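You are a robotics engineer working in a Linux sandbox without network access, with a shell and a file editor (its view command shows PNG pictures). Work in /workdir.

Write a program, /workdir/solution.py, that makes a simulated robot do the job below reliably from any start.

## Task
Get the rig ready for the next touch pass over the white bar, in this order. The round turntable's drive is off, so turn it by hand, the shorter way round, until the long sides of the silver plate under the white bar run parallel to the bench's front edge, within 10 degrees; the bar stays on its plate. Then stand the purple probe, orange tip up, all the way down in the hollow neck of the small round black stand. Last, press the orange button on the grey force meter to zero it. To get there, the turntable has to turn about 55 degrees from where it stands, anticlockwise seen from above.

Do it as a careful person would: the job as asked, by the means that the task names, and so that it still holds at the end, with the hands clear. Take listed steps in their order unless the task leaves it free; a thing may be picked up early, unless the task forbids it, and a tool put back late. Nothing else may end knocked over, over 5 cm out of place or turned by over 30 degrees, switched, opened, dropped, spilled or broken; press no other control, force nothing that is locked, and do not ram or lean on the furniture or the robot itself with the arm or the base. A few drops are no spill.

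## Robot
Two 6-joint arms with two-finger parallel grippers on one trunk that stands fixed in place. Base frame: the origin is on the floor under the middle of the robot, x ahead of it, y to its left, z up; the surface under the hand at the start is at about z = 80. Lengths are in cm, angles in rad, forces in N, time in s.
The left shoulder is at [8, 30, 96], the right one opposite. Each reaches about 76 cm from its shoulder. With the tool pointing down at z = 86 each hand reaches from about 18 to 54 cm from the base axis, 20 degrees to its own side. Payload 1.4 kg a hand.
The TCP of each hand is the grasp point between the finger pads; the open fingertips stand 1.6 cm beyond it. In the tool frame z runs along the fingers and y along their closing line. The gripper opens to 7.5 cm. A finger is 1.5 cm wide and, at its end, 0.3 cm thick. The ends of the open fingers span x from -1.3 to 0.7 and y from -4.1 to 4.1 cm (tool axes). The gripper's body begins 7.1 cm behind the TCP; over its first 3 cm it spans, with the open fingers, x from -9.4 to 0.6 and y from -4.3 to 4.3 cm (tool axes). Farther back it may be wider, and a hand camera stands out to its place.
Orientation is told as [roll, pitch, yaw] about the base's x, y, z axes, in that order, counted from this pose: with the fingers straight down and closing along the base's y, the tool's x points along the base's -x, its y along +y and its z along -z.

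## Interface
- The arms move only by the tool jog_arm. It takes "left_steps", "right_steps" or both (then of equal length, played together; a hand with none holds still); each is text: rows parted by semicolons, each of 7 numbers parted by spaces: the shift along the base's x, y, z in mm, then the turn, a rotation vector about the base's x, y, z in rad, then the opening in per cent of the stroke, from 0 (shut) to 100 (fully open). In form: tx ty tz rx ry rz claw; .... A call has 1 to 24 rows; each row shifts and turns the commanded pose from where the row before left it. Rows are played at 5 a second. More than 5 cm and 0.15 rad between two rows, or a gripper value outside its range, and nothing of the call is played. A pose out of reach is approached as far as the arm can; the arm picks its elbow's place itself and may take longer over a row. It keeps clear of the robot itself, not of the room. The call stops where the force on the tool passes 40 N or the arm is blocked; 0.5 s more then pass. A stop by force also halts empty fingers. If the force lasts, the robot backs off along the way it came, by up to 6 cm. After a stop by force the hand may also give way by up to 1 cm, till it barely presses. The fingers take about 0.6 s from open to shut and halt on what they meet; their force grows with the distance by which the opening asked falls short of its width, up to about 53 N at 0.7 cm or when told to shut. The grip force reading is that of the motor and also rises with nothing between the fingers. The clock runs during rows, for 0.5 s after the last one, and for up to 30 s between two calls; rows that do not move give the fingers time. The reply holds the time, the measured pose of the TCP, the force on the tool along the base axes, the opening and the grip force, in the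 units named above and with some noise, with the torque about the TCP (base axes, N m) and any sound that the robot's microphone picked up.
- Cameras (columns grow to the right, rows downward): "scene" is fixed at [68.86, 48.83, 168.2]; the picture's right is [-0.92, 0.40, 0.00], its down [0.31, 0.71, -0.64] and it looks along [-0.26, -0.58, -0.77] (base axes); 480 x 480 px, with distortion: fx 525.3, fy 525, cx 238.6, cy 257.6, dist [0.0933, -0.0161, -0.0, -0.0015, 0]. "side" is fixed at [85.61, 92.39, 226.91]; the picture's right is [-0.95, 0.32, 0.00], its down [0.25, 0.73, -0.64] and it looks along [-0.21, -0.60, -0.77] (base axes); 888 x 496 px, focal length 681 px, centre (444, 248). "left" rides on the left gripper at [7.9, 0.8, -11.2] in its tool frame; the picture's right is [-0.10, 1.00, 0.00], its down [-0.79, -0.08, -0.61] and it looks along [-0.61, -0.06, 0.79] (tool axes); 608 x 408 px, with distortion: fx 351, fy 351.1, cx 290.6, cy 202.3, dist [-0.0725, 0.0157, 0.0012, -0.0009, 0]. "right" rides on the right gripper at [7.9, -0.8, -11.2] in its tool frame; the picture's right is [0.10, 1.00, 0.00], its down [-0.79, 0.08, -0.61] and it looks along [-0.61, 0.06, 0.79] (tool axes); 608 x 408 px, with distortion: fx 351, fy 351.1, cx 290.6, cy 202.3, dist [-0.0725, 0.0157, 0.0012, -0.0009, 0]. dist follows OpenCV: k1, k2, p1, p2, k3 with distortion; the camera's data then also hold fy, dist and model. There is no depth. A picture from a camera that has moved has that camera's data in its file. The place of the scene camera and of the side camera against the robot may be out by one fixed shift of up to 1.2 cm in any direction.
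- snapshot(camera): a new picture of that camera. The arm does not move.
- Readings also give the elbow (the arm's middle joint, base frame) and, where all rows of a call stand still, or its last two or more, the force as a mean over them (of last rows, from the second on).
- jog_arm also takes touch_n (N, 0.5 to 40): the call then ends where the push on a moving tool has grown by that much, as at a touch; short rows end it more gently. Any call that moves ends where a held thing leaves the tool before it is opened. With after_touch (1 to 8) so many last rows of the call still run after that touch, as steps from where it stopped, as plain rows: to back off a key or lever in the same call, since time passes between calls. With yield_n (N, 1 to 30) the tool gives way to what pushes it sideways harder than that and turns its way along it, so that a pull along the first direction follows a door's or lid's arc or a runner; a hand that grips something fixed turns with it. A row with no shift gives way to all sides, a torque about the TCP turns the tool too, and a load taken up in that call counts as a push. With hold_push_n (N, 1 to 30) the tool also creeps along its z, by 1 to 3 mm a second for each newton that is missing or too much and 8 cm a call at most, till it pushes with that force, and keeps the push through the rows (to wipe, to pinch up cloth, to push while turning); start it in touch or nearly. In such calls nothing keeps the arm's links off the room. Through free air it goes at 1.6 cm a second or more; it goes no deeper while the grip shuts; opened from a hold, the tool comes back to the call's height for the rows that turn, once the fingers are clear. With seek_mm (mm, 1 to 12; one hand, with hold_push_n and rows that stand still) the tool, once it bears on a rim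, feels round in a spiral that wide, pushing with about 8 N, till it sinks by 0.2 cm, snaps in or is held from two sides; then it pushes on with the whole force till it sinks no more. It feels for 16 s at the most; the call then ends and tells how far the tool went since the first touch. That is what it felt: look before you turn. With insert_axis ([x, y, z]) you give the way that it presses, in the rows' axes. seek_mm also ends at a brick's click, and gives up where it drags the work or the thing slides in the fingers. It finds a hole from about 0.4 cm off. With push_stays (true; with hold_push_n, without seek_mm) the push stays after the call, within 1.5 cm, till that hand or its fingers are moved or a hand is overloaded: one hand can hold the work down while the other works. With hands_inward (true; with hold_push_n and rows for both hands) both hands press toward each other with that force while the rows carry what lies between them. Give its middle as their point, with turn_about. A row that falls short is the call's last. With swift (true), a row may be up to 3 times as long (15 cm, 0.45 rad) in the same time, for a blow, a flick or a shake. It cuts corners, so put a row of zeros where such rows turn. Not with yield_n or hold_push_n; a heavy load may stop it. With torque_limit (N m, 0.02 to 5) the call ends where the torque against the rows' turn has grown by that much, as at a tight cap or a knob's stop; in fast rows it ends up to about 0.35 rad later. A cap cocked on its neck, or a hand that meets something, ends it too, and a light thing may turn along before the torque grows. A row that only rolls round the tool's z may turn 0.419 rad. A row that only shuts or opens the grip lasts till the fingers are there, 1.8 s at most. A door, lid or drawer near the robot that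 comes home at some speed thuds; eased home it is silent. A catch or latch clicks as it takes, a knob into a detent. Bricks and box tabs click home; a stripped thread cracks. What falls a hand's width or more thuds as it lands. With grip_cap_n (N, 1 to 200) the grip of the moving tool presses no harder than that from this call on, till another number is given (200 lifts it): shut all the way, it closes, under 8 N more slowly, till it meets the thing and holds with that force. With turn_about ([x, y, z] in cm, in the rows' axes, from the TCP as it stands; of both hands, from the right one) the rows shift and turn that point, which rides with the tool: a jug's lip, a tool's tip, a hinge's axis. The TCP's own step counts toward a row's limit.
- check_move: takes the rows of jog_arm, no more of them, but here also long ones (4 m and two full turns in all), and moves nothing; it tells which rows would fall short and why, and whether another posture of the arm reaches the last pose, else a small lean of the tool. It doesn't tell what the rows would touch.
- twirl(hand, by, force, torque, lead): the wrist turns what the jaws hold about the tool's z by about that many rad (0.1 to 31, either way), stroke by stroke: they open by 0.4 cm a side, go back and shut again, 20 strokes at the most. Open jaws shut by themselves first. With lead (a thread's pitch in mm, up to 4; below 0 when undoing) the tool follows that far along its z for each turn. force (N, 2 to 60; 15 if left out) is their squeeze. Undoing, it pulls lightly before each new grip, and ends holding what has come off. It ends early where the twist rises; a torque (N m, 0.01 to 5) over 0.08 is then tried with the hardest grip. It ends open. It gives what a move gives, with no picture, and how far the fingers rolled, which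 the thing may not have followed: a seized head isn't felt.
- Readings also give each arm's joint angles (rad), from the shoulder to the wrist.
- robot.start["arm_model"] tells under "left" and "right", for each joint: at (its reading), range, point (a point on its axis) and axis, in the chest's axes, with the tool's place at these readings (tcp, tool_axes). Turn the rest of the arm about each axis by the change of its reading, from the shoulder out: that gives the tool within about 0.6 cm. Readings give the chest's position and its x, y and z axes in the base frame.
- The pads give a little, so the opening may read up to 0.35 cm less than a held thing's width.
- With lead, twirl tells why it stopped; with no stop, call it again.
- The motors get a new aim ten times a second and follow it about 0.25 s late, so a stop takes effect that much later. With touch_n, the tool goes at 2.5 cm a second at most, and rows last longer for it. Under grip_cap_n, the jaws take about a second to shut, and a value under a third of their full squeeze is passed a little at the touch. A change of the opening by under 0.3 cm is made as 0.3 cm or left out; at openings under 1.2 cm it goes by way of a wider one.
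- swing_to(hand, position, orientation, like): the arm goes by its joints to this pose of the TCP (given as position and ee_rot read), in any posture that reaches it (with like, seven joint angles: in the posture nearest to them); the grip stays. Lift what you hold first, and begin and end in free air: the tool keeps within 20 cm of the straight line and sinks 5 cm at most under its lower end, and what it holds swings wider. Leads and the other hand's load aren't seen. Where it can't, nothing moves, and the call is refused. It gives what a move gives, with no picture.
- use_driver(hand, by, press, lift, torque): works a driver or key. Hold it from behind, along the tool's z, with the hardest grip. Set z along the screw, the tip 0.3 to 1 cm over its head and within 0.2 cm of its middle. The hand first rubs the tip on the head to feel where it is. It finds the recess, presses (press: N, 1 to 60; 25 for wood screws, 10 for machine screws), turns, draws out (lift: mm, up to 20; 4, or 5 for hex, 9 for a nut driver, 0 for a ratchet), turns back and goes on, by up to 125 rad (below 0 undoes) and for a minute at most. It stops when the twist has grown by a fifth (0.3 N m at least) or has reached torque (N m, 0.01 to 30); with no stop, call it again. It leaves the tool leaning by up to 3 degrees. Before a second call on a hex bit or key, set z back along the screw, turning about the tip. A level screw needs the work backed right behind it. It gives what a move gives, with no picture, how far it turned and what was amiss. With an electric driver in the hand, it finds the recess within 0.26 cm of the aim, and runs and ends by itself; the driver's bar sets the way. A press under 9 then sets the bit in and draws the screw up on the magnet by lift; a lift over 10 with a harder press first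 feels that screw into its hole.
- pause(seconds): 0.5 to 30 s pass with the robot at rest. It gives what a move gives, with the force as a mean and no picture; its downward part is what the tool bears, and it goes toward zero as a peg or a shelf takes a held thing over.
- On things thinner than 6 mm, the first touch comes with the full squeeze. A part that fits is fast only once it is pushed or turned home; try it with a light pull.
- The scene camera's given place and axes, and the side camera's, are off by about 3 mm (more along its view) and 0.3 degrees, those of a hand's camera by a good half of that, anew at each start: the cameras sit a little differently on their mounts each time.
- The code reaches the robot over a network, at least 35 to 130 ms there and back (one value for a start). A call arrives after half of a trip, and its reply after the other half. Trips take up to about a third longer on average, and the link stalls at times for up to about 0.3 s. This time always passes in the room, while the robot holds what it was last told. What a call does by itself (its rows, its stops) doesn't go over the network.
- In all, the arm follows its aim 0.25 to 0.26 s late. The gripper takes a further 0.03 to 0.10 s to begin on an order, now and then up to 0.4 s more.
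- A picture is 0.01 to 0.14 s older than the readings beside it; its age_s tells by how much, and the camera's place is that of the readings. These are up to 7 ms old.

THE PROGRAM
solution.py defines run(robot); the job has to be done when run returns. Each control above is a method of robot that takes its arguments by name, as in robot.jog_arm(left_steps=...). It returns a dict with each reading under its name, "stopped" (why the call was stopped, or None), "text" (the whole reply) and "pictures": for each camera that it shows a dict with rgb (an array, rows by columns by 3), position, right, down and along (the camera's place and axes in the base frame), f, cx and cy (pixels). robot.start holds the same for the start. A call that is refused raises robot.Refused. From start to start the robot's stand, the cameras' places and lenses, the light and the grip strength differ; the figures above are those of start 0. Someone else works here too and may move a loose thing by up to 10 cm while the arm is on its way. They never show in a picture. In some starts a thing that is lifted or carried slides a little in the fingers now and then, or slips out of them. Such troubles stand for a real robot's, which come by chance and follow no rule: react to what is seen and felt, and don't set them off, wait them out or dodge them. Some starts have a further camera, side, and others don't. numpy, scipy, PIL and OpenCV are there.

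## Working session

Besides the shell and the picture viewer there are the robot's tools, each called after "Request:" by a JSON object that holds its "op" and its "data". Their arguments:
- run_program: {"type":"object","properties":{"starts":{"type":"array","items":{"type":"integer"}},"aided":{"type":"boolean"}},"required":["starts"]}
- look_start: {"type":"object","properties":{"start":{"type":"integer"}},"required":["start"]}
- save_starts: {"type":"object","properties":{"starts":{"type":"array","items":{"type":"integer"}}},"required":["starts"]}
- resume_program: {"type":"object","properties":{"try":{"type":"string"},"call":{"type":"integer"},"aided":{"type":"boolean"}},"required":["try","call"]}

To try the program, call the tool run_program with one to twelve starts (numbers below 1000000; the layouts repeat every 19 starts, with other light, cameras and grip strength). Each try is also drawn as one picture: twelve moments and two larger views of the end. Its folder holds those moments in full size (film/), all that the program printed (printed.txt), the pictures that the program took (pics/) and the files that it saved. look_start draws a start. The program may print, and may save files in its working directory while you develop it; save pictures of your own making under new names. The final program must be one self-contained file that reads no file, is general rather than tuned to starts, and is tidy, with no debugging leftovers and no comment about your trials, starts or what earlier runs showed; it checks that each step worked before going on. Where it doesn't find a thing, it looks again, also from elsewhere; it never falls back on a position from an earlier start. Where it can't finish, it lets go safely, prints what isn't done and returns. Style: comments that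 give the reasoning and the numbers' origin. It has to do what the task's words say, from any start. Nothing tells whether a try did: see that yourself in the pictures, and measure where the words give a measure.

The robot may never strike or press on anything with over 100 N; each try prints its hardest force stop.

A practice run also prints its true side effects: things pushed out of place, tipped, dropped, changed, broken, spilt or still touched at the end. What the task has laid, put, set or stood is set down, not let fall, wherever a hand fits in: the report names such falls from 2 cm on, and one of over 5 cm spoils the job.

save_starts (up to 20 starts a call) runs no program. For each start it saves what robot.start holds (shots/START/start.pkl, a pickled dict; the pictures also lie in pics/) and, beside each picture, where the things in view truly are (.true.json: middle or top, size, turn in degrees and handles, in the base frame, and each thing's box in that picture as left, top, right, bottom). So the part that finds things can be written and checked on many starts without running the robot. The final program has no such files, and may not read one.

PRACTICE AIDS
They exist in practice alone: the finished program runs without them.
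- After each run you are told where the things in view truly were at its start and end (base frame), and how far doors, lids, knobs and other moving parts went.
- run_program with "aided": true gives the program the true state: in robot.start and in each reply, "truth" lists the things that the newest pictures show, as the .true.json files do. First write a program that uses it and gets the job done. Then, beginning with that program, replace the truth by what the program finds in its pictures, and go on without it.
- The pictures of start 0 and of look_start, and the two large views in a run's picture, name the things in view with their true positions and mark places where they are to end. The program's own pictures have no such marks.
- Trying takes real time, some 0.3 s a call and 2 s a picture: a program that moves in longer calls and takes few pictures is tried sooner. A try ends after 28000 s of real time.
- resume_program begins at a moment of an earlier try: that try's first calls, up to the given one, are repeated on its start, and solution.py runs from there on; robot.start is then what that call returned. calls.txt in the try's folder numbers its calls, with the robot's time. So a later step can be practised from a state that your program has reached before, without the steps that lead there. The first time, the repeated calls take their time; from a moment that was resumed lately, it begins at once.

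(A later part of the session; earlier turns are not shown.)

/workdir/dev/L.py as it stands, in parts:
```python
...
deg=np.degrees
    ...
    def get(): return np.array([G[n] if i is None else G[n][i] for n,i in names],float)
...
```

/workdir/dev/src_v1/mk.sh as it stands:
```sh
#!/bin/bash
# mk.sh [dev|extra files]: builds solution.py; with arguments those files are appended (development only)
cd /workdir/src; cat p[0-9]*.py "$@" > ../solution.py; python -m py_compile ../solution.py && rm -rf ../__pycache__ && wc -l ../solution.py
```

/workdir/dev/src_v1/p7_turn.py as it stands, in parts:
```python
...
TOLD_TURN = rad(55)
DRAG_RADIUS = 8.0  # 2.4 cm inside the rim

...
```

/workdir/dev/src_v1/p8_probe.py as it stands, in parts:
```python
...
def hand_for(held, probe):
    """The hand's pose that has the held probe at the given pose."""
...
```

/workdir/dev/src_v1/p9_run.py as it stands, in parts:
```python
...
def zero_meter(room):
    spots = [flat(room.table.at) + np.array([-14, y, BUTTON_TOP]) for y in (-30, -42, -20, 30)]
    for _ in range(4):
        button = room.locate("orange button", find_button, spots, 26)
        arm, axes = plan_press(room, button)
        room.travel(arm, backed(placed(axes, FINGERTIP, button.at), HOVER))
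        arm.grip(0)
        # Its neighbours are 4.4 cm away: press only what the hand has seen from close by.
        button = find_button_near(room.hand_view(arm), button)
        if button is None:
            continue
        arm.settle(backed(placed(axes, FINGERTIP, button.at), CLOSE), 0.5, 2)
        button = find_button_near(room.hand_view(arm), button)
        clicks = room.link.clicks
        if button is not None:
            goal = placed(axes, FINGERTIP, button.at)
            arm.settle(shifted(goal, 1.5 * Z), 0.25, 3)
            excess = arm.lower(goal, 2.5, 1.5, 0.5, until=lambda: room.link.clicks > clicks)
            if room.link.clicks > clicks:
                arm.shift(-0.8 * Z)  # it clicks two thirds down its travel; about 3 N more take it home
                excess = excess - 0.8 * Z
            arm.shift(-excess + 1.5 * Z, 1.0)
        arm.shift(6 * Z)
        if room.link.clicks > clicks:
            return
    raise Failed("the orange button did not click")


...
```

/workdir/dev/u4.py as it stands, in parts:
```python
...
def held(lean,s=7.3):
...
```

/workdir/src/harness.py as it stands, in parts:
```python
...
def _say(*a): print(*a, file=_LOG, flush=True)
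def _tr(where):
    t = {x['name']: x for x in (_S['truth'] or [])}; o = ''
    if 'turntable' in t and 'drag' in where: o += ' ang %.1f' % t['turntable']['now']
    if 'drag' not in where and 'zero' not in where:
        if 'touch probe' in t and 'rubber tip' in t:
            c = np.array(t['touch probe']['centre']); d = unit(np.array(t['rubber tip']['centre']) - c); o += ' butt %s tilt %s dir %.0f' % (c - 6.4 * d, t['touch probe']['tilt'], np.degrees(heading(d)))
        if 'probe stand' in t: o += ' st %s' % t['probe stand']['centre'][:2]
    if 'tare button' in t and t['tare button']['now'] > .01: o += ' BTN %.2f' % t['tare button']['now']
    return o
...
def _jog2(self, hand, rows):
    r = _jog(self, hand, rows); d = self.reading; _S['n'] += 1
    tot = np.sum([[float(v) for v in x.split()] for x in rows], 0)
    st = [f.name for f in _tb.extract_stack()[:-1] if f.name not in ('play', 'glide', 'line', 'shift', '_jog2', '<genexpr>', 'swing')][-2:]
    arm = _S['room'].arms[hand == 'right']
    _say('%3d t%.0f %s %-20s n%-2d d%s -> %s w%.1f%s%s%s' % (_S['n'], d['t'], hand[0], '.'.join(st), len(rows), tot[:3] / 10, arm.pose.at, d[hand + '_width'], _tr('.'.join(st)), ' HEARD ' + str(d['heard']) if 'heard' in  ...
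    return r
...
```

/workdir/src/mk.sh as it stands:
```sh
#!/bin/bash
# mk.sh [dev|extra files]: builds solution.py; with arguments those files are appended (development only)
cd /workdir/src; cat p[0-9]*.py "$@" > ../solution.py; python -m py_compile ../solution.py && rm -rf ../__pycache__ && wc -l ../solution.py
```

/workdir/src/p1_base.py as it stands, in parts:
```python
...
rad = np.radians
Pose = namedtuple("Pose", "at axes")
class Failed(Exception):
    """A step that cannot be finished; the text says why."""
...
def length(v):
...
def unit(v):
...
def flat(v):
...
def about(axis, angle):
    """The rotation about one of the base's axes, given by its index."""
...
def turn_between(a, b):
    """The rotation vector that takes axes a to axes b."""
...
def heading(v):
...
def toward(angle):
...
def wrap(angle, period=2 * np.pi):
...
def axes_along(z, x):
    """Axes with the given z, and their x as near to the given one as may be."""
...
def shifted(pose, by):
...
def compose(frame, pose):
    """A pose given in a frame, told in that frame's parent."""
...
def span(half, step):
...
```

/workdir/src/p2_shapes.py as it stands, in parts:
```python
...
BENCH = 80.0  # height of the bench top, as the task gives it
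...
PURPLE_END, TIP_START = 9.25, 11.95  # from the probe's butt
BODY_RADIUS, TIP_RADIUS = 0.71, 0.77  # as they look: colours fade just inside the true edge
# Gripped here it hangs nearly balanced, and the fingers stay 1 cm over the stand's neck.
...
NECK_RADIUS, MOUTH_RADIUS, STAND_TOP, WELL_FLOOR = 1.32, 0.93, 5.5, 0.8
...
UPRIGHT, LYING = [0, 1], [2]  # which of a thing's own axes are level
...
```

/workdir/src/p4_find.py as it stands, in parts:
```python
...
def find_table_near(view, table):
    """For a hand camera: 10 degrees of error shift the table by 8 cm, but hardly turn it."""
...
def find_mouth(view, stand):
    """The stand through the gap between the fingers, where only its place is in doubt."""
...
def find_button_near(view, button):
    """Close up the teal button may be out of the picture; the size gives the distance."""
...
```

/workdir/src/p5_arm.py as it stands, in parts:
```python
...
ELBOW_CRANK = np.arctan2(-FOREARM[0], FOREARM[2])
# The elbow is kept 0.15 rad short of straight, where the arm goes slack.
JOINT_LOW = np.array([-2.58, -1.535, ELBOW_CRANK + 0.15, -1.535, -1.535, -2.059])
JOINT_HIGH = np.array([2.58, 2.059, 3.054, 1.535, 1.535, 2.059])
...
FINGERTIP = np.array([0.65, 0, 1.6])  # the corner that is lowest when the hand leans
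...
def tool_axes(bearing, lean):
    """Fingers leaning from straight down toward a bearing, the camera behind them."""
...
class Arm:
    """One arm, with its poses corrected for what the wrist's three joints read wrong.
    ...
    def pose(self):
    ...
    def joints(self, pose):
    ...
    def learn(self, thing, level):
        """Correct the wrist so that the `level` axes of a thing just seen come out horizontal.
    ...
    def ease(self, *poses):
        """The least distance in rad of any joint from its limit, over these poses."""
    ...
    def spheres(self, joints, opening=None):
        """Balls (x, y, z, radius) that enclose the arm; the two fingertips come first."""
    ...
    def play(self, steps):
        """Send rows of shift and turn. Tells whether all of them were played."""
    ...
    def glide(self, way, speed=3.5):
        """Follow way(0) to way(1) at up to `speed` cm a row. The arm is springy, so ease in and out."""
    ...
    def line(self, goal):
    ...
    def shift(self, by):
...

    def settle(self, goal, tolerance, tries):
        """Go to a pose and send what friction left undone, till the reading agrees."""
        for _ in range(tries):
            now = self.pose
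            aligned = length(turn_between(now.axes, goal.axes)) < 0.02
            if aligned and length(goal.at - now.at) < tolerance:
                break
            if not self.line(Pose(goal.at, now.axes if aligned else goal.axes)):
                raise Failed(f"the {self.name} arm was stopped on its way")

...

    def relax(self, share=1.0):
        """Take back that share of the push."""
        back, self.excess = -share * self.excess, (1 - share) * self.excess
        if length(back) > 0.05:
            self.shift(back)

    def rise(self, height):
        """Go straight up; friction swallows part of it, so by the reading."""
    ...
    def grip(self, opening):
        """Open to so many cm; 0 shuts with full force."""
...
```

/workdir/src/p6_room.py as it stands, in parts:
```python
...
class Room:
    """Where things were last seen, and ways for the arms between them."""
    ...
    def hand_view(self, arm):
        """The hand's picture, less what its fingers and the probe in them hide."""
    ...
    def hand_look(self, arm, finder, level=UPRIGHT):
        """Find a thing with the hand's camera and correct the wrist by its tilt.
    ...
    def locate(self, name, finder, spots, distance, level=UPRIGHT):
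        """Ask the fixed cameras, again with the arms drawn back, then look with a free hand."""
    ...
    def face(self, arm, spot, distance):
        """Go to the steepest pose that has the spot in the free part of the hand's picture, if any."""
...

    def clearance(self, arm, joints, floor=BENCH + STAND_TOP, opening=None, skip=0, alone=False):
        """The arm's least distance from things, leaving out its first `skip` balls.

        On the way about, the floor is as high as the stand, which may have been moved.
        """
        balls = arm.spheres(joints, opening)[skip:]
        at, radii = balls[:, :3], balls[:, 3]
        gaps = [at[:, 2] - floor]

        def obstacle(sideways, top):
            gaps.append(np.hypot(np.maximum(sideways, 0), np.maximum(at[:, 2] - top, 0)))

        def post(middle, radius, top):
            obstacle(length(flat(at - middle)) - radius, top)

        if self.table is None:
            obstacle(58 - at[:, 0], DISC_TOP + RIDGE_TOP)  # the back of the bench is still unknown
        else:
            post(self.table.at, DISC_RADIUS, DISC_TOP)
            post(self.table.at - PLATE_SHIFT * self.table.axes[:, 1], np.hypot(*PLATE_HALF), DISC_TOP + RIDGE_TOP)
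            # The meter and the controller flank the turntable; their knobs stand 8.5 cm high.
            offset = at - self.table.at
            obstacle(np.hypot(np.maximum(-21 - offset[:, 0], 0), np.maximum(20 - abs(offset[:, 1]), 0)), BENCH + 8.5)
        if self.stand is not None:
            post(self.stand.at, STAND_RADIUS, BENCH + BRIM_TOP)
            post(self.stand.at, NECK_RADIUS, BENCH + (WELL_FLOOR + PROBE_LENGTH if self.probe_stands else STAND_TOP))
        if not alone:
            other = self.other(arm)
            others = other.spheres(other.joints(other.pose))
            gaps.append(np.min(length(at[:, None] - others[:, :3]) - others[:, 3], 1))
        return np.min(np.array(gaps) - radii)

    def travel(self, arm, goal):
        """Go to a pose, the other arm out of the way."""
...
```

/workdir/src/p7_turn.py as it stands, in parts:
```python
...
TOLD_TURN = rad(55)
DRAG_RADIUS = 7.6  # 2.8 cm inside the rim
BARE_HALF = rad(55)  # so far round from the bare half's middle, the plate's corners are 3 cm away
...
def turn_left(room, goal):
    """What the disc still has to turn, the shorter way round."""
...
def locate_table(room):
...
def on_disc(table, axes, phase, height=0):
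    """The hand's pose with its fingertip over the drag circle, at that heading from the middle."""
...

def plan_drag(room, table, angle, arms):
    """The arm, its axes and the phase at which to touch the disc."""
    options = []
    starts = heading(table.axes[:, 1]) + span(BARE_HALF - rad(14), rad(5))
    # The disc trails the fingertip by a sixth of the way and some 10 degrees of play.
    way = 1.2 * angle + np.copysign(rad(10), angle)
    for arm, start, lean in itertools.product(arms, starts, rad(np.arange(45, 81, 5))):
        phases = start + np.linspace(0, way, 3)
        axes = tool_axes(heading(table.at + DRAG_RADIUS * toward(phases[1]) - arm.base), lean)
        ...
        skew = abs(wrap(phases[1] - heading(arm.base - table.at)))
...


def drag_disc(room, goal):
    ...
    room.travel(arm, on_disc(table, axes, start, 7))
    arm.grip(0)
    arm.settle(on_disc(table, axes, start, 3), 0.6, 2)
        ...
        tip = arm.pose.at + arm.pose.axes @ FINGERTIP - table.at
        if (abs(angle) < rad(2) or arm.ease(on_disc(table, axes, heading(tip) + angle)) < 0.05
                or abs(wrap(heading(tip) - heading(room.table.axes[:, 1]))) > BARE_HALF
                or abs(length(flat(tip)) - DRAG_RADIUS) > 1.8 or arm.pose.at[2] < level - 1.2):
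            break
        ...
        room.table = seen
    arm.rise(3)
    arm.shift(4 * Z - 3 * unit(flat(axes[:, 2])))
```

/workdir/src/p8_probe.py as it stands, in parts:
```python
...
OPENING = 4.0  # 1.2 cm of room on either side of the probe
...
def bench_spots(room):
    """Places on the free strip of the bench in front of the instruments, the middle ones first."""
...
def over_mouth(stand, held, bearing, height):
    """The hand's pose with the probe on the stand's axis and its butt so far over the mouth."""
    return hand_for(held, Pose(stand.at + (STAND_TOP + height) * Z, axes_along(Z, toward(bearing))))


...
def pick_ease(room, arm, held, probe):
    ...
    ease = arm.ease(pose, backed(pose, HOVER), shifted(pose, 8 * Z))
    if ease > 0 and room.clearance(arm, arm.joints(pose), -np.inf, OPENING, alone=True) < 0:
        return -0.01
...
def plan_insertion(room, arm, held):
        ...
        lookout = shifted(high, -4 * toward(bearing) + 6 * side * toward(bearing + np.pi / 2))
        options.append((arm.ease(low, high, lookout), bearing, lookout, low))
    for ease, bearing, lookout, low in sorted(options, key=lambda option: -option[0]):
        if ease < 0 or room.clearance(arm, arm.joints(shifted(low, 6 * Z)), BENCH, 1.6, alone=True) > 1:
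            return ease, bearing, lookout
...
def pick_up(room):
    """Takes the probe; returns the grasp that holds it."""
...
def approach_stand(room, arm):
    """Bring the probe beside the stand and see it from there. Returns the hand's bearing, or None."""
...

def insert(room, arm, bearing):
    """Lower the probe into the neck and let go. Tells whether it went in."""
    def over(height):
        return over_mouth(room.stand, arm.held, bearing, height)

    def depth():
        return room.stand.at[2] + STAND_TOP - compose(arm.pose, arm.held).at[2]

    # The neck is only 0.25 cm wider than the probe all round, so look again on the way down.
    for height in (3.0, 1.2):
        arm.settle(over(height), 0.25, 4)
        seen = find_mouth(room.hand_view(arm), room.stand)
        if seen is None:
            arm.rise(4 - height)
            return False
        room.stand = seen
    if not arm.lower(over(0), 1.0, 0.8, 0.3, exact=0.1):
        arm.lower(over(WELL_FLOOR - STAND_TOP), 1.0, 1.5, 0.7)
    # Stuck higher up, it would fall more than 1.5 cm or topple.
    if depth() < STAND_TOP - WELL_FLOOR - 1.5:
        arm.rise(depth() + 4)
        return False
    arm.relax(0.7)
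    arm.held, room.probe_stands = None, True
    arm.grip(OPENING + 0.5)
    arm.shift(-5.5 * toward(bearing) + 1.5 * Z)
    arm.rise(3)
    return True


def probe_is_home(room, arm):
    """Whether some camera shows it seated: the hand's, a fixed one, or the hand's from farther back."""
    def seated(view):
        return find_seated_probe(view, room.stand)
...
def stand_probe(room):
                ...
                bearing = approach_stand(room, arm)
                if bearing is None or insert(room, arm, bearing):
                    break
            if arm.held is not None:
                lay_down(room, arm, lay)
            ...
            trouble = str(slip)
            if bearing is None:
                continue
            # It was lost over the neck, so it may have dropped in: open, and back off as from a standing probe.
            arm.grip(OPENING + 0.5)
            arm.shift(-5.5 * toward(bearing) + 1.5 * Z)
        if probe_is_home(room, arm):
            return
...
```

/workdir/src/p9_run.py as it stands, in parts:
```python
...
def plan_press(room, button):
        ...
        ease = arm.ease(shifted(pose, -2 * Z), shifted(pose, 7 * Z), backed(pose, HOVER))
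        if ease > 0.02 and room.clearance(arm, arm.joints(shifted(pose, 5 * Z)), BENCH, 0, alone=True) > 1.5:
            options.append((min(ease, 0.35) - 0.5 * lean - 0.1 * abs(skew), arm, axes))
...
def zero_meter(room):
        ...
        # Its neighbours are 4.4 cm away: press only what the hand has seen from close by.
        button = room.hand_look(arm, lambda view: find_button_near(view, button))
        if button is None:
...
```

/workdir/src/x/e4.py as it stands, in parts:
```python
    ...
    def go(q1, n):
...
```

```bash
cd /workdir/src; python - <<'E'
import re
def sub(f,a,b):
    s=open(f).read(); assert s.count(a)==1,(f,a,s.count(a)); open(f,'w').write(s.replace(a,b))
sub('p2_shapes.py','0.71, 0.77','0.71, 0.79')
sub('p5_arm.py','''# The elbow is kept 0.15 rad short of straight, where the arm goes slack.
JOINT_LOW = np.array([-2.58, -1.535, ELBOW_CRANK + 0.15,''','''# The elbow is kept 0.36 rad short of straight: any straighter, and the hand sinks by 3 cm.
JOINT_LOW = np.array([-2.58, -1.535, ELBOW_CRANK + 0.36,''')
s=open('p5_arm.py').read()
a=s.index('    def settle('); b=s.index('    def relax(')
s=s[:a]+'''    def miss(self, goal):
        """The shift that brings the working point, fingertip or probe's butt, to where `goal` has it."""
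        now, point = self.pose, FINGERTIP if self.held is None else self.held.at
        return goal.at - now.at + (goal.axes - now.axes) @ point

    def settle(self, goal, tolerance, tries):
        """Go to a pose and send what friction left undone, till the reading agrees."""
        for _ in range(tries):
            aligned = length(turn_between(self.pose.axes, goal.axes)) < 0.02
            if aligned and length(self.miss(goal)) < tolerance:
                break
            if not (self.shift(self.miss(goal)) if aligned else self.line(goal)):
                raise Failed(f"the {self.name} arm was stopped on its way")

    def lower(self, goal, push, beyond, step, exact=np.inf):
        """Sink to the pose where a touch is due, and up to `beyond` past it. Tells whether it touched.

        The force readings are mostly friction, so a touch is told from the hand
        falling behind its orders; it ends `push` cm behind. Every step also sends
        the sideways error, since a pressed arm creeps outward, and the hand barely
        sinks while that error is over `exact`.
        """
        for _ in range(60):
            before, miss = self.pose.at, self.miss(goal)
            sink = step if length(flat(miss)) < exact else step / 4
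            if miss[2] > beyond or not self.shift(flat(miss) - sink * Z):
                break
            moved = self.pose.at - before
            self.excess = self.excess + flat(miss) - sink * Z - moved if -moved[2] < 0.6 * sink else np.zeros(3)
            # Friction alone can swallow 1.1 cm where the joints turn back.
            if -moved[2] < 0.3 * step and -self.excess[2] > (push if miss[2] > -0.8 else max(push, 1.4)):
                return True
        return False

    def rub(self, aside, radius):
        """Slide sideways under the same push, circling twice on the way."""
        start = self.pose
        if self.glide(lambda s: shifted(start, s * aside + radius * np.sin(np.pi * s) * toward(4 * np.pi * s)), 0.3):
            self.excess = self.excess + start.at + aside - self.pose.at

'''+s[b:]
open('p5_arm.py','w').write(s)

s=open('p6_room.py').read()
s=s.replace('''floor=BENCH + STAND_TOP, opening=None, skip=0, alone=False):
        """The arm's least distance from things, leaving out its first `skip` balls.

        On the way about, the floor is as high as the stand, which may have been moved.
        """
        balls = arm.spheres(joints, opening)[skip:]
        at, radii = balls[:, :3], balls[:, 3]
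        gaps = [at[:, 2] - floor]
''','''opening=None, apart_from=()):
        """The arm's least distance from things; "fingertips", "bench", "stand" and "other" can be left out."""
        balls = arm.spheres(joints, opening)[2 if "fingertips" in apart_from else 0:]
        at, radii = balls[:, :3], balls[:, 3]
        # Keep over the bench by the stand's height, since someone may have moved the stand.
        gaps = [] if "bench" in apart_from else [at[:, 2] - BENCH - STAND_TOP]
''').replace('''        if self.stand is not None:
            post''','''        if self.stand is not None and "stand" not in apart_from:
            post''').replace('if not alone:','if "other" not in apart_from:')
open('p6_room.py','w').write(s)

sub('p8_probe.py','room.clearance(arm, arm.joints(pose), -np.inf, OPENING, alone=True)','room.clearance(arm, arm.joints(pose), OPENING, ("bench", "other"))')
sub('p8_probe.py','room.clearance(arm, arm.joints(shifted(low, 6 * Z)), BENCH, 1.6, alone=True) > 1','room.clearance(arm, arm.joints(low), 1.6, ("bench", "stand", "other")) > 1')
sub('p9_run.py','room.clearance(arm, arm.joints(shifted(pose, 5 * Z)), BENCH, 0, alone=True)','room.clearance(arm, arm.joints(shifted(pose, 5 * Z)), 0, ("bench", "other"))')
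sub('p8_probe.py','''    return hand_for(held, Pose(stand.at + (STAND_TOP + height) * Z, axes_along(Z, toward(bearing))))''',
'''    # Only the near sides of the butt and the mouth show, which makes the butt seem 0.1 cm too near.
    butt = stand.at + (STAND_TOP + height) * Z - 0.1 * toward(bearing)
    return hand_for(held, Pose(butt, axes_along(Z, toward(bearing))))''')
sub('p8_probe.py','''    if not arm.lower(over(0), 1.0, 0.8, 0.3, exact=0.1):
        arm.lower(''','''    on_rim = arm.lower(over(0), 0.6, 0.8, 0.3, exact=0.1)
    # Lightly pressed, the butt slides on the rim while the stand stays, and drops in as it crosses the hole.
    for radius in (0.3, 0.45, 0.6):
        if on_rim:
            room.stand = find_mouth(room.hand_view(arm), room.stand) or room.stand
            arm.rub(flat(arm.miss(over(0))), radius)
            on_rim = arm.lower(over(0), 0.8, 0.8, 0.3)
    if not on_rim:
        arm.lower(''')

s=open('p7_turn.py').read()
a=s.index('def plan_drag('); b=s.index('    arm.grip(0)')
s=s[:a]+'''def over_disc(table, axes, phase):
    """Where a stroke is approached from: drawn back as well as up, which needs no more reach."""
    return shifted(on_disc(table, axes, phase, 6), -3 * unit(flat(axes[:, 2])))


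def plan_drag(room, tables, angle):
    """The arm, its axes and the phase at which to touch the disc; `tables` has the disc as each arm sees it."""
    options = []
    starts = heading(room.table.axes[:, 1]) + span(BARE_HALF - rad(14), rad(5))
    # The disc trails the fingertip by a sixth of the way and some 10 degrees of play.
    way = 1.2 * angle + np.copysign(rad(10), angle)
    for arm, start, lean in itertools.product(room.arms, starts, rad(np.arange(45, 81, 5))):
        table, phases = tables.get(arm, room.table), start + np.linspace(0, way, 3)
        axes = tool_axes(heading(table.at + DRAG_RADIUS * toward(phases[1]) - arm.base), lean)
        eases = [arm.ease(*(on_disc(table, axes, phase, height) for height in (-1, 3))) for phase in phases]
        # A stroke across the arm's line is the surest: pressing then can't turn the disc.
        skew = abs(wrap(phases[1] - heading(arm.base - table.at)))
        if min(eases[:2]) > 0.05:  # a stroke that reaches half way is still of use
            options.append((min(*eases, 0.2) - 0.15 * skew - 0.1 * lean, arm, table, axes, start))
    for _, arm, table, axes, start in sorted(options, key=lambda option: -option[0]):
        if room.clearance(arm, arm.joints(on_disc(table, axes, start, 2)), 0, ("fingertips", "bench", "other")) > 0.5:
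            return arm, axes, start
    raise Failed("the turntable is out of reach")


def see_disc(room, arm):
    """The disc where this hand sees it; its turn is known better from the fixed camera."""
    for distance in (32, 38):
        if room.face(arm, room.table.at + 2 * Z, distance):
            seen = room.hand_look(arm, lambda view: find_table_near(view, room.table))
            if seen is not None:
                return Pose(seen.at, room.table.axes)
    return room.table


def drag_disc(room, goal):
    """One touch of the disc: drag it as far toward the goal as that touch allows."""
    tables = {}
    # A look corrects the arm's reach by up to 4 cm, after which the other arm may be the better one.
    while True:
        arm, axes, start = plan_drag(room, tables, turn_left(room, goal))
        if arm in tables:
            break
        tables[arm] = see_disc(room, arm)
    table = tables[arm]
    room.travel(arm, over_disc(table, axes, start))
'''+s[b:]
s=s.replace('DRAG_RADIUS = 7.6  # 2.8 cm inside the rim','DRAG_RADIUS = 8.0  # 2.4 cm inside the rim')
s=s.replace("heading(tip) + angle)) < 0.05","heading(tip) + angle)) < 0.03").replace("DRAG_RADIUS) > 1.8","DRAG_RADIUS) > 1.6")
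s=s.replace('''    arm.rise(3)
    arm.shift(4 * Z - 3 * unit(flat(axes[:, 2])))''','''    arm.rise(2)
    arm.shift(5 * Z - 4 * unit(flat(axes[:, 2])))''')
open('p7_turn.py','w').write(s)

s=open('p9_run.py').read()
s=s.replace("room.hand_look(arm, lambda view: find_button_near(view, button))","find_button_near(room.hand_view(arm), button)")
open('p9_run.py','w').write(s)
E
cd ../dev; cat > u10.py <<'E'
from L import *
class R: start=start(0)[0]
for o in ([0,0],[0,5],[-5,5],[-5,10]):
  for offs in ((0,0),(-8,0),(-8,-8),(8,8),(-11,-11)):
    room=Room(R)
    for arm,a in zip(room.arms,offs): arm.offsets[3]=rad(a); arm.learn(Pose(np.zeros(3),np.eye(3)),UPRIGHT)
    room.table=table=Pose(np.array([80+o[0],o[1],91.]),about(2,rad(35))); room.stand=Pose(np.array([50+o[0],-10+o[1],80.]),np.eye(3))
    try:
        arm,axes,st=plan_drag(room,{},rad(55)); print(o,offs,arm.name,'lean %.0f start %.0f'%(deg(np.arccos(-axes[2,2])),deg(st)),np.array([arm.ease(over_disc(table,axes,st))]+[arm.ease(on_disc(table,axes,st+rad(a),h)) for a in (0,70) for h in (3,0)]+[room.clearance(arm,arm.joints(over_disc(table,axes,st)))]))
    except Failed as e: print(o,offs,e)
E
python u10.py
```

```text
[0, 0] (0, 0) left lean 75 start 120 [0.49 0.25 0.31 0.31 0.37 4.05]
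[0, 0] (-8, 0) right lean 75 start 165 [0.5  0.26 0.32 0.31 0.36 3.04]
[0, 0] (-8, -8) left lean 80 start 130 [ 0.41  0.1   0.15 -0.14 -0.05  4.18]
[0, 0] (8, 8) right lean 70 start 165 [0.58 0.4  0.47 0.45 0.51 2.89]
[0, 0] (-11, -11) the turntable is out of reach
[0, 5] (0, 0) left lean 70 start 125 [0.51 0.29 0.36 0.32 0.39 4.03]
[0, 5] (-8, 0) left lean 80 start 125 [0.5  0.24 0.29 0.29 0.33 4.12]
[0, 5] (-8, -8) left lean 80 start 125 [0.5  0.24 0.29 0.29 0.33 4.12]
[0, 5] (8, 8) left lean 65 start 125 [0.59 0.42 0.5  0.43 0.51 4.02]
[0, 5] (-11, -11) left lean 80 start 125 [0.38 0.05 0.11 0.13 0.18 4.09]
[-5, 5] (0, 0) left lean 60 start 120 [0.53 0.36 0.45 0.45 0.53 3.62]
[-5, 5] (-8, 0) left lean 65 start 125 [0.49 0.28 0.36 0.3  0.38 3.98]
[-5, 5] (-8, -8) left lean 65 start 125 [0.49 0.28 0.36 0.3  0.38 3.98]
[-5, 5] (8, 8) left lean 55 start 120 [0.57 0.43 0.53 0.5  0.59 3.61]
[-5, 5] (-11, -11) left lean 70 start 125 [0.55 0.34 0.4  0.37 0.43 4.04]
[-5, 10] (0, 0) left lean 55 start 125 [0.48 0.31 0.41 0.38 0.48 3.57]
[-5, 10] (-8, 0) left lean 65 start 125 [0.58 0.4  0.48 0.48 0.55 3.67]
[-5, 10] (-8, -8) left lean 65 start 125 [0.58 0.4  0.48 0.48 0.55 3.67]
[-5, 10] (8, 8) left lean 50 start 125 [0.51 0.37 0.48 0.43 0.53 3.54]
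[-5, 10] (-11, -11) left lean 65 start 125 [0.48 0.27 0.35 0.36 0.44 3.65]
```

```bash
cd /workdir/src; python - <<'E'
def sub(f,a,b):
    s=open(f).read(); assert s.count(a)==1,(f,a,s.count(a)); open(f,'w').write(s.replace(a,b))
sub('p8_probe.py','''        arm.rise(depth() + 4)
        return False
    arm.relax(0.7)
    arm.held, room.probe_stands = None, True
    arm.grip(OPENING + 0.5)
    arm.shift(-5.5 * toward(bearing) + 1.5 * Z)
    arm.rise(3)
    return True
''','''        arm.rise(depth() + 4)
        return False
    return True


def release(room, arm, bearing):
    """Open, and back away from the standing probe."""
    arm.relax(0.7)
    arm.held, room.probe_stands = None, True
    arm.grip(OPENING + 0.5)
    arm.shift(-5.5 * toward(bearing) + 1.5 * Z)
    arm.rise(3)
''')
sub('p8_probe.py','Lower the probe into the neck and let go.','Lower the probe into the neck.')
sub('p8_probe.py','''                if bearing is None or insert(room, arm, bearing):
                    break
''','''                if bearing is None:
                    break
                if insert(room, arm, bearing):
                    release(room, arm, bearing)
                    break
''')
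sub('p8_probe.py','''            # It was lost over the neck, so it may have dropped in: open, and back off as from a standing probe.
            arm.grip(OPENING + 0.5)
            arm.shift(-5.5 * toward(bearing) + 1.5 * Z)
''','''            release(room, arm, bearing)  # lost near the neck, it may have dropped in
''')
sub('p8_probe.py','''    options = []
    for bearing, side in''','''    options, now = [], arm.joints(arm.pose)
    for bearing, side in''')
sub('p8_probe.py','''        options.append((arm.ease(low, high, lookout), bearing, lookout, low))
    for ease, bearing, lookout, low in sorted''','''        ease = arm.ease(low, high, lookout)
        options.append((min(ease, 0.35) - 0.02 * length(arm.joints(lookout) - now), ease, bearing, lookout, low))
    for _, ease, bearing, lookout, low in sorted''')
E
cat > x/e5.py <<'E'
def run(robot):
    room = Room(robot); room.table = locate_table(room); room.stand = room.locate("stand", find_stand, bench_spots(room), 28)
    for _ in range(3):
        try: arm, _, lay = pick_up(room); bearing = approach_stand(room, arm); break
        except Slipped: print('slip')
    rubs = [0]; rub = Arm.rub
    def rub2(self, *a): rubs[0] += 1; rub(self, *a)
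    Arm.rub = rub2
    good = [b for b in rad(np.arange(-180, 180, 10)) if arm.ease(*(over_mouth(room.stand, arm.held, b, z) for z in (-4.7, 4))) > 0.15]
    out = []
    for k in range(6):
        if k:
            bearing = good[(k - 1) * (len(good) - 1) // 4]
            room.travel(arm, over_mouth(room.stand, arm.held, bearing, 4))
        rubs[0] = 0; ok = insert(room, arm, bearing); out.append('%.0f:%s%d' % (np.degrees(bearing), 'ok' if ok else 'FAIL', rubs[0]))
        _say('RESULT', out[-1])
        if ok: arm.rise(8.5)
    print(arm.name, *out)
E
./mk.sh harness.py x/e5.py
```

```text
1453 ../solution.py
```

Request:
{"op": "run_program", "data": {"starts": [9,3,0], "aided": true}}

```text
start 9: the program ran to its end; ended at 235 s after 225 calls; force stops 0; side effects: probe is still touched; picture: runs/019_start9/film.png
truly, at the start (base frame, cm): turntable middle [75.2, 9.7, 90.9], turned to 35.0 degrees (shut 0.0, open 90.0); touch probe middle [38.6, 20.0, 80.8], turned -90.0 degrees; probe stand well top [45.0, 0.0, 80.8], turned -90.0 degrees; tare button middle [62.5, -21.3, 85.2], slid to -0.0 (shut 0.0, open 0.4); rubber tip middle [32.1, 20.0, 80.8], turned -90.0 degrees; log button middle [58.7, -23.5, 85.2], slid to -0.0 (shut 0.0, open 0.4); plus jog button middle [59.2, 37.3, 85.6], slid to -0.0 (shut 0.0, open 0.4); unit dial middle [61.3, -30.3, 85.7], turned to -40.0 degrees (shut -40.0, open 40.0); minus jog button middle [59.2, 41.3, 85.6], slid to -0.0 (shut 0.0, open 0.4); 20 g test weight middle [59.0, -41.3, 81.9], turned -90.0 degrees; clear button middle [62.5, -25.7, 85.2], slid to -0.0 (shut 0.0, open 0.4); 50 g test weight middle [59.0, -44.1, 82.2], turned -90.0 degrees; stop knob middle [64.3, 34.9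, 87.9], slid to 0.0 (shut 0.0, open 0.8); sweep button middle [59.2, 45.7, 85.6], slid to -0.0 (shut 0.0, open 0.4); meter switch middle [61.3, -16.7, 85.7], turned to 60.0 degrees (shut 0.0, open 60.0); weight block middle [59.0, -46.9, 80.8], turned -90.0 degrees
truly, at the end (base frame, cm): turntable middle [75.2, 9.7, 90.9], turned to 35.0 degrees (shut 0.0, open 90.0); touch probe middle [45.8, -1.0, 93.9], turned 128.0 degrees; probe stand well top [46.0, -0.6, 80.8], turned -90.0 degrees; tare button middle [62.5, -21.3, 85.2], slid to -0.0 (shut 0.0, open 0.4); rubber tip middle [45.7, -1.3, 100.4], turned 128.0 degrees; probe stand middle [46.0, -0.6, 82.7], turned -90.0 degrees; meter switch middle [61.3, -16.7, 85.7], turned to 60.0 degrees (shut 0.0, open 60.0); log button middle [58.7, -23.5, 85.2], slid to -0.0 (shut 0.0, open 0.4); 50 g test weight middle [59.0, -44.1, 82.2], turned -90.0 degrees; 20 g test weight middle [59.0, -41.3, 81.9], turned -90.0 degrees; 100 g test weight middle [59.0, -47.5, 82.6], turned -90.0 degrees; 200 g test weight middle [59.0, -51.5, 83.1], turned -90.0 degrees; weight block middle [59.0, -46.9, 80.8], turned -90.0 degrees; clear button middle [62.5, -25.7, 85.2], slid to -0.0 (shut 0.0, open 0.4); unit dial middle [61.3, -30.3, 85.7], turned to -40.0 degrees (shut -40.0, open 40.0); white bar middle [76.3, 8.2, 95.0], turned -145.0 degrees
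truly, parts that move: turntable turns from 0 (shut) to 90 (open) degrees: 35 at the start, 35 to 35 on the way, 35 at the end; tare button slides from 0 (shut) to 4 (open) mm: -0 at the start, -0 to -0 on the way, -0 at the end; log button slides from 0 (shut) to 4 (open) mm: -0 at the start, -0 to -0 on the way, -0 at the end; plus jog button slides from 0 (shut) to 4 (open) mm: -0 at the start, -0 to -0 on the way, -0 at the end; unit dial turns from -40 (shut) to 40 (open) degrees: -40 at the start, -40 to -40 on the way, -40 at the end; minus jog button slides from 0 (shut) to 4 (open) mm: -0 at the start, -0 to -0 on the way, -0 at the end; clear button slides from 0 (shut) to 4 (open) mm: -0 at the start, -0 to -0 on the way, -0 at the end; stop knob slides from 0 (shut) to 8 (open) mm: 0 at the start, 0 to 0 on the way, 0 at the end
left 30:ok2 -110:FAIL3 -110:FAIL3 -100:ok2 20:ok1 30:ok2

start 3: the program ran to its end; ended at 186 s after 199 calls; force stops 0; side effects: probe is still touched; picture: runs/019_start3/film.png
truly, at the start (base frame, cm): turntable middle [75.2, 4.7, 90.9], turned to 35.0 degrees (shut 0.0, open 90.0); touch probe middle [38.6, 15.0, 80.8], turned -90.0 degrees; probe stand well top [45.0, -5.0, 80.8], turned -90.0 degrees; tare button middle [62.5, -26.3, 85.2], slid to -0.0 (shut 0.0, open 0.4); rubber tip middle [32.1, 15.0, 80.8], turned -90.0 degrees; log button middle [58.7, -28.5, 85.2], slid to -0.0 (shut 0.0, open 0.4); plus jog button middle [59.2, 32.3, 85.6], slid to -0.0 (shut 0.0, open 0.4); minus jog button middle [59.2, 36.3, 85.6], slid to -0.0 (shut 0.0, open 0.4); unit dial middle [61.3, -35.3, 85.7], turned to -40.0 degrees (shut -40.0, open 40.0); clear button middle [62.5, -30.7, 85.2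], slid to -0.0 (shut 0.0, open 0.4); meter switch middle [61.3, -21.7, 85.7], turned to 60.0 degrees (shut 0.0, open 60.0); stop knob middle [64.3, 29.9, 87.9], slid to 0.0 (shut 0.0, open 0.8); 20 g test weight middle [59.0, -46.3, 81.9], turned -90.0 degrees; probe stand middle [45.0, -5.0, 82.7], turned -90.0 degrees; go button middle [59.2, 48.7, 85.6], slid to -0.0 (shut 0.0, open 0.4); 50 g test weight middle [59.0, -49.1, 82.2], turned -90.0 degrees
truly, at the end (base frame, cm): turntable middle [75.2, 4.7, 90.9], turned to 35.0 degrees (shut 0.0, open 90.0); touch probe middle [44.7, -5.1, 95.6], turned 122.0 degrees; probe stand well top [44.9, -5.1, 80.8], turned -89.0 degrees; tare button middle [62.5, -26.3, 85.2], slid to -0.0 (shut 0.0, open 0.4); rubber tip middle [44.7, -5.3, 102.1], turned 122.0 degrees; probe stand middle [44.9, -5.1, 82.7], turned -89.0 degrees; meter switch middle [61.3, -21.7, 85.7], turned to 60.0 degrees (shut 0.0, open 60.0); log button middle [58.7, -28.5, 85.2], slid to -0.0 (shut 0.0, open 0.4); 20 g test weight middle [59.0, -46.3, 81.9], turned -90.0 degrees; 50 g test weight middle [59.0, -49.1, 82.2], turned -90.0 degrees; 100 g test weight middle [59.0, -52.5, 82.6], turned -90.0 degrees; unit dial middle [61.3, -35.3, 85.7], turned to -40.0 degrees (shut -40.0, open 40.0); weight block middle [59.0, -51.9, 80.8], turned -90.0 degrees; 200 g test weight middle [59.0, -56.5, 83.1], turned -90.0 degrees; clear button middle [62.5, -30.7, 85.2], slid to -0.0 (shut 0.0, open 0.4); white bar middle [76.3, 3.2, 95.0], turned -145.0 degrees
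truly, parts that move: turntable turns from 0 (shut) to 90 (open) degrees: 35 at the start, 35 to 35 on the way, 35 at the end; tare button slides from 0 (shut) to 4 (open) mm: -0 at the start, -0 to -0 on the way, -0 at the end; log button slides from 0 (shut) to 4 (open) mm: -0 at the start, -0 to -0 on the way, -0 at the end; plus jog button slides from 0 (shut) to 4 (open) mm: -0 at the start, -0 to -0 on the way, -0 at the end; minus jog button slides from 0 (shut) to 4 (open) mm: -0 at the start, -0 to -0 on the way, -0 at the end; unit dial turns from -40 (shut) to 40 (open) degrees: -40 at the start, -40 to -40 on the way, -40 at the end; clear button slides from 0 (shut) to 4 (open) mm: -0 at the start, -0 to -0 on the way, -0 at the end; meter switch turns from 0 (shut) to 60 (open) degrees: 60 at the start, 60 to 60 on the way, 60 at the end
left -110:ok0 -110:ok0 -110:ok0 20:ok0 20:FAIL3 30:ok3

start 0: the program ran to its end; ended at 236 s after 236 calls; force stops 0; side effects: probe is still touched; picture: runs/019_start0/film.png
truly, at the start (base frame, cm): turntable middle [80.2, -0.3, 90.9], turned to 35.0 degrees (shut 0.0, open 90.0); touch probe middle [43.6, 10.0, 80.8], turned -90.0 degrees; probe stand well top [50.0, -10.0, 80.8], turned -90.0 degrees; tare button middle [67.5, -31.3, 85.2], slid to -0.0 (shut 0.0, open 0.4); rubber tip middle [37.1, 10.0, 80.8], turned -90.0 degrees; probe stand middle [50.0, -10.0, 82.7], turned -90.0 degrees; minus jog button middle [64.2, 31.3, 85.6], slid to -0.0 (shut 0.0, open 0.4); log button middle [63.7, -33.5, 85.2], slid to -0.0 (shut 0.0, open 0.4); plus jog button middle [64.2, 27.3, 85.6], slid to -0.0 (shut 0.0, open 0.4); sweep button middle [64.2, 35.7, 85.6], slid to -0.0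 (shut 0.0, open 0.4); home button middle [64.2, 39.7, 85.6], slid to -0.0 (shut 0.0, open 0.4); meter switch middle [66.3, -26.7, 85.7], turned to 60.0 degrees (shut 0.0, open 60.0); go button middle [64.2, 43.7, 85.6], slid to -0.0 (shut 0.0, open 0.4); clear button middle [67.5, -35.7, 85.2], slid to -0.0 (shut 0.0, open 0.4); unit dial middle [66.3, -40.3, 85.7], turned to -40.0 degrees (shut -40.0, open 40.0); stop knob middle [69.3, 24.9, 87.9], slid to 0.0 (shut 0.0, open 0.8)
truly, at the end (base frame, cm): turntable middle [80.2, -0.3, 90.9], turned to 35.0 degrees (shut 0.0, open 90.0); touch probe middle [50.2, -9.8, 93.9], turned -164.0 degrees; probe stand well top [50.1, -9.8, 80.8], turned -92.0 degrees; tare button middle [67.5, -31.3, 85.2], slid to -0.0 (shut 0.0, open 0.4); rubber tip middle [50.3, -9.8, 100.4], turned -164.0 degrees; probe stand middle [50.1, -9.8, 82.7], turned -92.0 degrees; meter switch middle [66.3, -26.7, 85.7], turned to 60.0 degrees (shut 0.0, open 60.0); log button middle [63.7, -33.5, 85.2], slid to -0.0 (shut 0.0, open 0.4); clear button middle [67.5, -35.7, 85.2], slid to -0.0 (shut 0.0, open 0.4); white bar middle [81.3, -1.8, 95.0], turned -145.0 degrees; force plate middle [81.3, -1.8, 93.7], slid to -0.0 (shut 0.0, open 0.0); go button middle [64.2, 43.7, 85.6], slid to -0.0 (shut 0.0, open 0.4); home button middle [64.2, 39.7, 85.6], slid to -0.0 (shut 0.0, open 0.4); sweep button middle [64.2, 35.7, 85.6], slid to -0.0 (shut 0.0, open 0.4); minus jog button middle [64.2, 31.3, 85.6], slid to -0.0 (shut 0.0, open 0.4); unit dial middle [66.3, -40.3, 85.7], turned to -40.0 degrees (shut -40.0, open 40.0)
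truly, parts that move: turntable turns from 0 (shut) to 90 (open) degrees: 35 at the start, 35 to 35 on the way, 35 at the end; tare button slides from 0 (shut) to 4 (open) mm: -0 at the start, -0 to -0 on the way, -0 at the end; minus jog button slides from 0 (shut) to 4 (open) mm: -0 at the start, -0 to -0 on the way, -0 at the end; log button slides from 0 (shut) to 4 (open) mm: -0 at the start, -0 to -0 on the way, -0 at the end; plus jog button slides from 0 (shut) to 4 (open) mm: -0 at the start, -0 to -0 on the way, -0 at the end; sweep button slides from 0 (shut) to 4 (open) mm: -0 at the start, -0 to -0 on the way, -0 at the end; home button slides from 0 (shut) to 4 (open) mm: -0 at the start, -0 to -0 on the way, -0 at the end; meter switch turns from 0 (shut) to 60 (open) degrees: 60 at the start, 60 to 60 on the way, 60 at the end
right 90:FAIL3 -40:ok0 -40:ok2 90:ok3 90:FAIL3 100:ok2
```

```bash
cd /workdir/dev; python u9.py 019_start0,019_start3,019_start9 | cut -c1-150; cat > ins.py <<'E'
import re,sys
import numpy as np
for run in sys.argv[1].split(','):
  o=[]
  for l in open(f'/workdir/runs/{run}/log.txt'):
    if 'RESULT' in l:
        b=np.radians(float(l.split()[1].split(':')[0])); F=np.array([[np.cos(b),-np.sin(b)],[np.sin(b),np.cos(b)]])
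        print(run,l.split()[1],' '.join(x if isinstance(x,str) else '%s%+.1f%+.1f,%.1f'%(x[0],*(x[1]@F),x[2]) for x in o[-int(sys.argv[2]):])); o=[]
    m=re.search(r'insert\.(lower|rub|settle).*butt \[(.*?)\].* st \[(.*?)\]',l)
    if m:
        bt=np.array(m[2].split(),float); st=np.array(m[3].split(','),float)
        if 84.9<bt[2]<86.1: o.append((m[1][0].upper() if m[1]!='lower' else '',bt[:2]-st,bt[2]-85.5))
    if 'find_mouth' in l and o: o.append('|')
E
python ins.py 019_start0,019_start3,019_start9 18
```

```text
019_start0 4 bearing -39 h 0.5 est-true [-0.08  0.03  0.15] sd [0.08 0.05 0.08] prior-true [-0.2   0.01  0.17] tilt [ 0.09 -0.01]
019_start0 2 bearing -40 h 2.7 est-true [-0.16 -0.03  0.27] sd [0.02 0.02 0.05] prior-true [-0.09 -0.04  0.4 ] tilt [0.27 0.29]
019_start0 15 bearing 92 h 0.4 est-true [-0.12  0.04  0.19] sd [0.1  0.12 0.06] prior-true [-0.18  0.05  0.16] tilt [0.16 0.44]
019_start0 4 bearing 93 h 2.9 est-true [-0.13  0.07  0.18] sd [0.13 0.04 0.13] prior-true [0.09 0.19 0.15] tilt [0.01 0.31]
019_start3 3 bearing -110 h 1.1 est-true [-0.05 -0.11 -0.02] sd [0.07 0.01 0.01] prior-true [-0.12 -0.12 -0.03] tilt [0.1  0.17]
019_start3 3 bearing -109 h 2.8 est-true [-0.09 -0.06  0.01] sd [0.1  0.08 0.04] prior-true [0.06 0.02 0.06] tilt [ 0.38 -0.07]
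019_start3 9 bearing 24 h 0.4 est-true [-0.12  0.03  0.16] sd [0.08 0.04 0.07] prior-true [-0.23  0.1   0.16] tilt [-0.36  0.27]
019_start3 3 bearing 23 h 2.8 est-true [-0.19  0.06  0.23] sd [0.1  0.04 0.13] prior-true [-0.15  0.16  0.25] tilt [-0.22  0.17]
019_start9 11 bearing -106 h 0.3 est-true [-0.   -0.22 -0.12] sd [0.09 0.11 0.11] prior-true [-0.19 -0.17 -0.13] tilt [-0.51 -1.05]
019_start9 3 bearing -107 h 3.0 est-true [-0.06 -0.13 -0.04] sd [0.06 0.06 0.06] prior-true [-0.15  0.1   0.08] tilt [-0.57 -1.52]
019_start9 8 bearing 27 h 0.6 est-true [-0.13  0.02  0.07] sd [0.08 0.04 0.07] prior-true [-0.16  0.03  0.02] tilt [ 0.72 -0.11]
019_start9 3 bearing 27 h 2.8 est-true [-0.07 -0.01  0.06] sd [0.06 0.05 0.11] prior-true [ 0.09 -0.18  0.08] tilt [0.39 0.1 ]
019_start0 90:FAIL3 S+0.1+0.1,0.5 S+0.3+0.4,0.5 | +0.2+0.1,0.4 +0.2+0.0,0.0 +0.3+0.0,0.0 +0.2+0.0,0.0 +0.3+0.1,0.0 +0.4+0.1,0.0 | +0.2+0.0,0.0 | +0.3+0.1,0.0 | +0.4+0.1,0.0
019_start0 -40:ok0 -0.0-0.1,0.3 +0.0+0.0,0.0 -0.1+0.2,-0.1 +0.0+0.1,-0.2 +0.0+0.1,-0.5
019_start0 -40:ok2 +0.4+0.0,0.4 +0.2+0.1,0.2 +0.3+0.3,0.2 +0.2+0.2,0.0 +0.5+0.2,0.0 +0.5+0.2,0.0 | +0.4+0.1,0.0 +0.4+0.0,0.0 |
019_start0 90:ok3 +0.2-0.1,0.4 +0.2-0.2,0.1 +0.2-0.3,0.0 +0.2-0.1,0.0 +0.2-0.1,0.0 +0.3-0.1,0.0 +0.3-0.2,0.0 +0.4+0.0,0.0 +0.3-0.1,0.0 | +0.3+0.0,0.0 | +0.1+0.1,0.0 |
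019_start0 90:FAIL3 +0.3+0.0,0.4 +0.3+0.1,0.3 +0.3+0.0,0.0 +0.3-0.2,0.1 +0.3-0.3,0.0 +0.4-0.4,0.0 +0.3-0.3,0.0 +0.3-0.2,0.0 +0.4-0.1,0.0 +0.5-0.1,0.0 +0.5+0.0,0.0 +0.5+0.0,0.0 | +0.2+0.1,0.0 | +0.1+0.2,0.0 | +0.2+0.0,0.0
019_start0 100:ok2 S+0.3-0.1,0.1 | +0.2-0.1,0.5 +0.2-0.1,0.4 +0.1-0.1,0.3 +0.2-0.0,0.0 +0.2-0.0,0.0 +0.2-0.0,0.1 +0.2-0.1,0.1 +0.0-0.3,0.0 | +0.2-0.3,0.0 | +0.1-0.2,-0.5
019_start3 -110:ok0 +0.1+0.0,0.3 +0.1+0.0,0.3 +0.0-0.1,0.2 +0.2+0.2,0.2 +0.2+0.2,-0.1 -0.0+0.1,-0.4
019_start3 -110:ok0 +0.1+0.0,0.4 +0.1-0.1,0.0 +0.1+0.1,-0.3 +0.1+0.0,-0.5
019_start3 -110:ok0 +0.1+0.1,0.5 +0.0+0.2,0.5 +0.0+0.0,-0.2 +0.0+0.0,-0.1 +0.0+0.0,-0.1 +0.0+0.0,-0.2 +0.0-0.1,-0.5
019_start3 20:ok0 +0.1-0.1,0.3 -0.1+0.0,-0.1 -0.1+0.0,-0.2
019_start3 20:FAIL3 +0.2+0.0,0.2 +0.2-0.1,0.1 +0.2-0.1,0.0 +0.2-0.1,0.0 | +0.1-0.0,0.0 | +0.2-0.1,0.0 | +0.3-0.1,0.0
019_start3 30:ok3 +0.1+0.1,0.4 -0.0-0.1,0.4 +0.1-0.3,0.2 +0.1-0.3,0.0 +0.0-0.1,0.0 +0.1-0.3,0.0 +0.2-0.3,0.0 +0.1-0.1,0.0 +0.2-0.1,0.0 +0.2-0.1,0.0 | +0.1-0.2,0.0 | +0.1-0.2,0.0 | -0.1+0.1,-0.5
019_start9 30:ok2 +0.0-0.1,0.5 +0.2-0.0,0.2 +0.2-0.0,0.0 +0.3-0.1,0.0 +0.5-0.1,0.0 +0.5-0.1,0.0 +0.4-0.0,0.0 +0.4-0.0,0.0 +0.4+0.0,0.0 | +0.5+0.2,0.0 |
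019_start9 -110:FAIL3 S-0.1+0.3,0.5 | +0.1+0.1,0.3 +0.1-0.1,0.3 +0.0+0.2,0.4 +0.0+0.2,0.2 +0.1+0.0,0.0 +0.2+0.2,0.0 +0.2+0.2,0.0 +0.3+0.2,0.0 | +0.1+0.3,0.0 | +0.1+0.1,0.0 | +0.1+0.4,0.0
019_start9 -110:FAIL3 +0.2+0.2,0.4 +0.2+0.2,0.4 +0.2+0.2,0.1 +0.2+0.2,0.1 +0.2+0.2,0.0 +0.3+0.2,0.0 | +0.2+0.4,0.0 | +0.3+0.3,0.0 | +0.3+0.2,0.0
019_start9 -100:ok2 -0.1+0.3,0.5 -0.0+0.1,0.3 +0.2+0.2,0.0 +0.1+0.3,0.0 +0.1+0.3,0.0 +0.2+0.1,0.0 +0.4+0.2,0.0 +0.4+0.3,0.0 +0.3+0.2,0.0 +0.2+0.2,0.0 | +0.3+0.2,0.0 |
019_start9 20:ok1 +0.2-0.2,0.5 -0.0-0.3,0.3 +0.2-0.2,0.0 +0.1-0.1,-0.2 +0.1-0.1,-0.5
019_start9 30:ok2 +0.1-0.2,0.5 +0.0-0.4,0.1 +0.1-0.2,0.0 +0.1-0.2,0.0 +0.2-0.4,0.0 +0.3-0.2,0.0 +0.3-0.2,0.0 | +0.3-0.2,0.0 |
```

```bash
cd /workdir/src; python - <<'E'
def sub(f,a,b):
    s=open(f).read(); assert s.count(a)==1,(f,a,s.count(a)); open(f,'w').write(s.replace(a,b))
s=open('p5_arm.py').read()
a=s.index('    def rub('); b=s.index('    def relax(')
open('p5_arm.py','w').write(s[:a]+s[b:])
s=open('p8_probe.py').read()
a=s.index('def insert('); b=s.index('def release(')
s=s[:a]+'''def insert(room, arm, bearing):
    """Lower the probe into the neck. Tells whether it went in."""
    def over(height):
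        return shifted(over_mouth(room.stand, arm.held, bearing, height), aim)

    def depth():
        return room.stand.at[2] + STAND_TOP - compose(arm.pose, arm.held).at[2]

    def sees_mouth(height):
        arm.settle(over(height), 0.25, 4)
        seen = find_mouth(room.hand_view(arm), room.stand)
        room.stand = seen or room.stand
        return seen is not None

    # The neck is only 0.2 cm wider than the probe all round, about what the arm scatters by.
    # So look again on the way down; on meeting the rim, lift and try a little to one side.
    aim = np.zeros(3)
    for tap in range(9 if sees_mouth(3.0) else 0):
        if not sees_mouth(1.3):
            break
        if not arm.lower(over(0), 0.5, 0.8, 0.3, exact=0.1):
            arm.lower(over(WELL_FLOOR - STAND_TOP), 1.0, 1.5, 0.7)
        # Stuck higher up, it would fall more than 1.5 cm or topple.
        if depth() > STAND_TOP - WELL_FLOOR - 1.5:
            return True
        arm.rise(depth() + 2.2)
        aim = 0.08 * np.sqrt(tap) * toward(bearing + np.pi + 2.4 * (tap - 1))  # a sunflower spiral covers evenly
    arm.rise(depth() + 4)
    return False


'''+s[b:]
s=s.replace("which makes the butt seem 0.1 cm too near","which makes the butt seem 0.15 cm too near").replace("- 0.1 * toward(bearing)","- 0.15 * toward(bearing)")
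open('p8_probe.py','w').write(s)
sub('harness.py',"""    _say('%3d t%.0f""","""    t = {x['name']: x for x in (_S['truth'] or [])}
    if st[0] in ('insert', 'sees_mouth') and arm.held is not None and all(k in t for k in ('touch probe', 'rubber tip', 'probe stand')):
        F = about(2, heading(arm.pose.axes[:, 2])); c = np.array(t['touch probe']['centre']); b = c - 6.4 * unit(np.array(t['rubber tip']['centre']) - c)
        _say('%3d t%.0f %s %-12s cmd%s est%s true%s tilt %s%s' % (_S['n'], d['t'], hand[0], '.'.join(st), tot[:3] / 10 @ F, (compose(arm.pose, arm.held).at - _S['room'].stand.at - STAND_TOP * Z) @ F, (b - np.r_[t['probe stand']['centre'][:2], 85.5]) @ F, t['touch probe']['tilt'], ' STOP ' + r if r else ''))
        return r
    _say('%3d t%.0f""")
s=open('x/e5.py').read()
s=s.replace('''rub = Arm.rub
    def rub2(self, *a): rubs[0] += 1; rub(self, *a)
    Arm.rub = rub2''','''rub = Arm.rise
    def rub2(self, *a): rubs[0] += 1; rub(self, *a)
    Arm.rise = rub2''')
open('x/e5.py','w').write(s)
E
./mk.sh harness.py x/e5.py
```

```text
1451 ../solution.py
```

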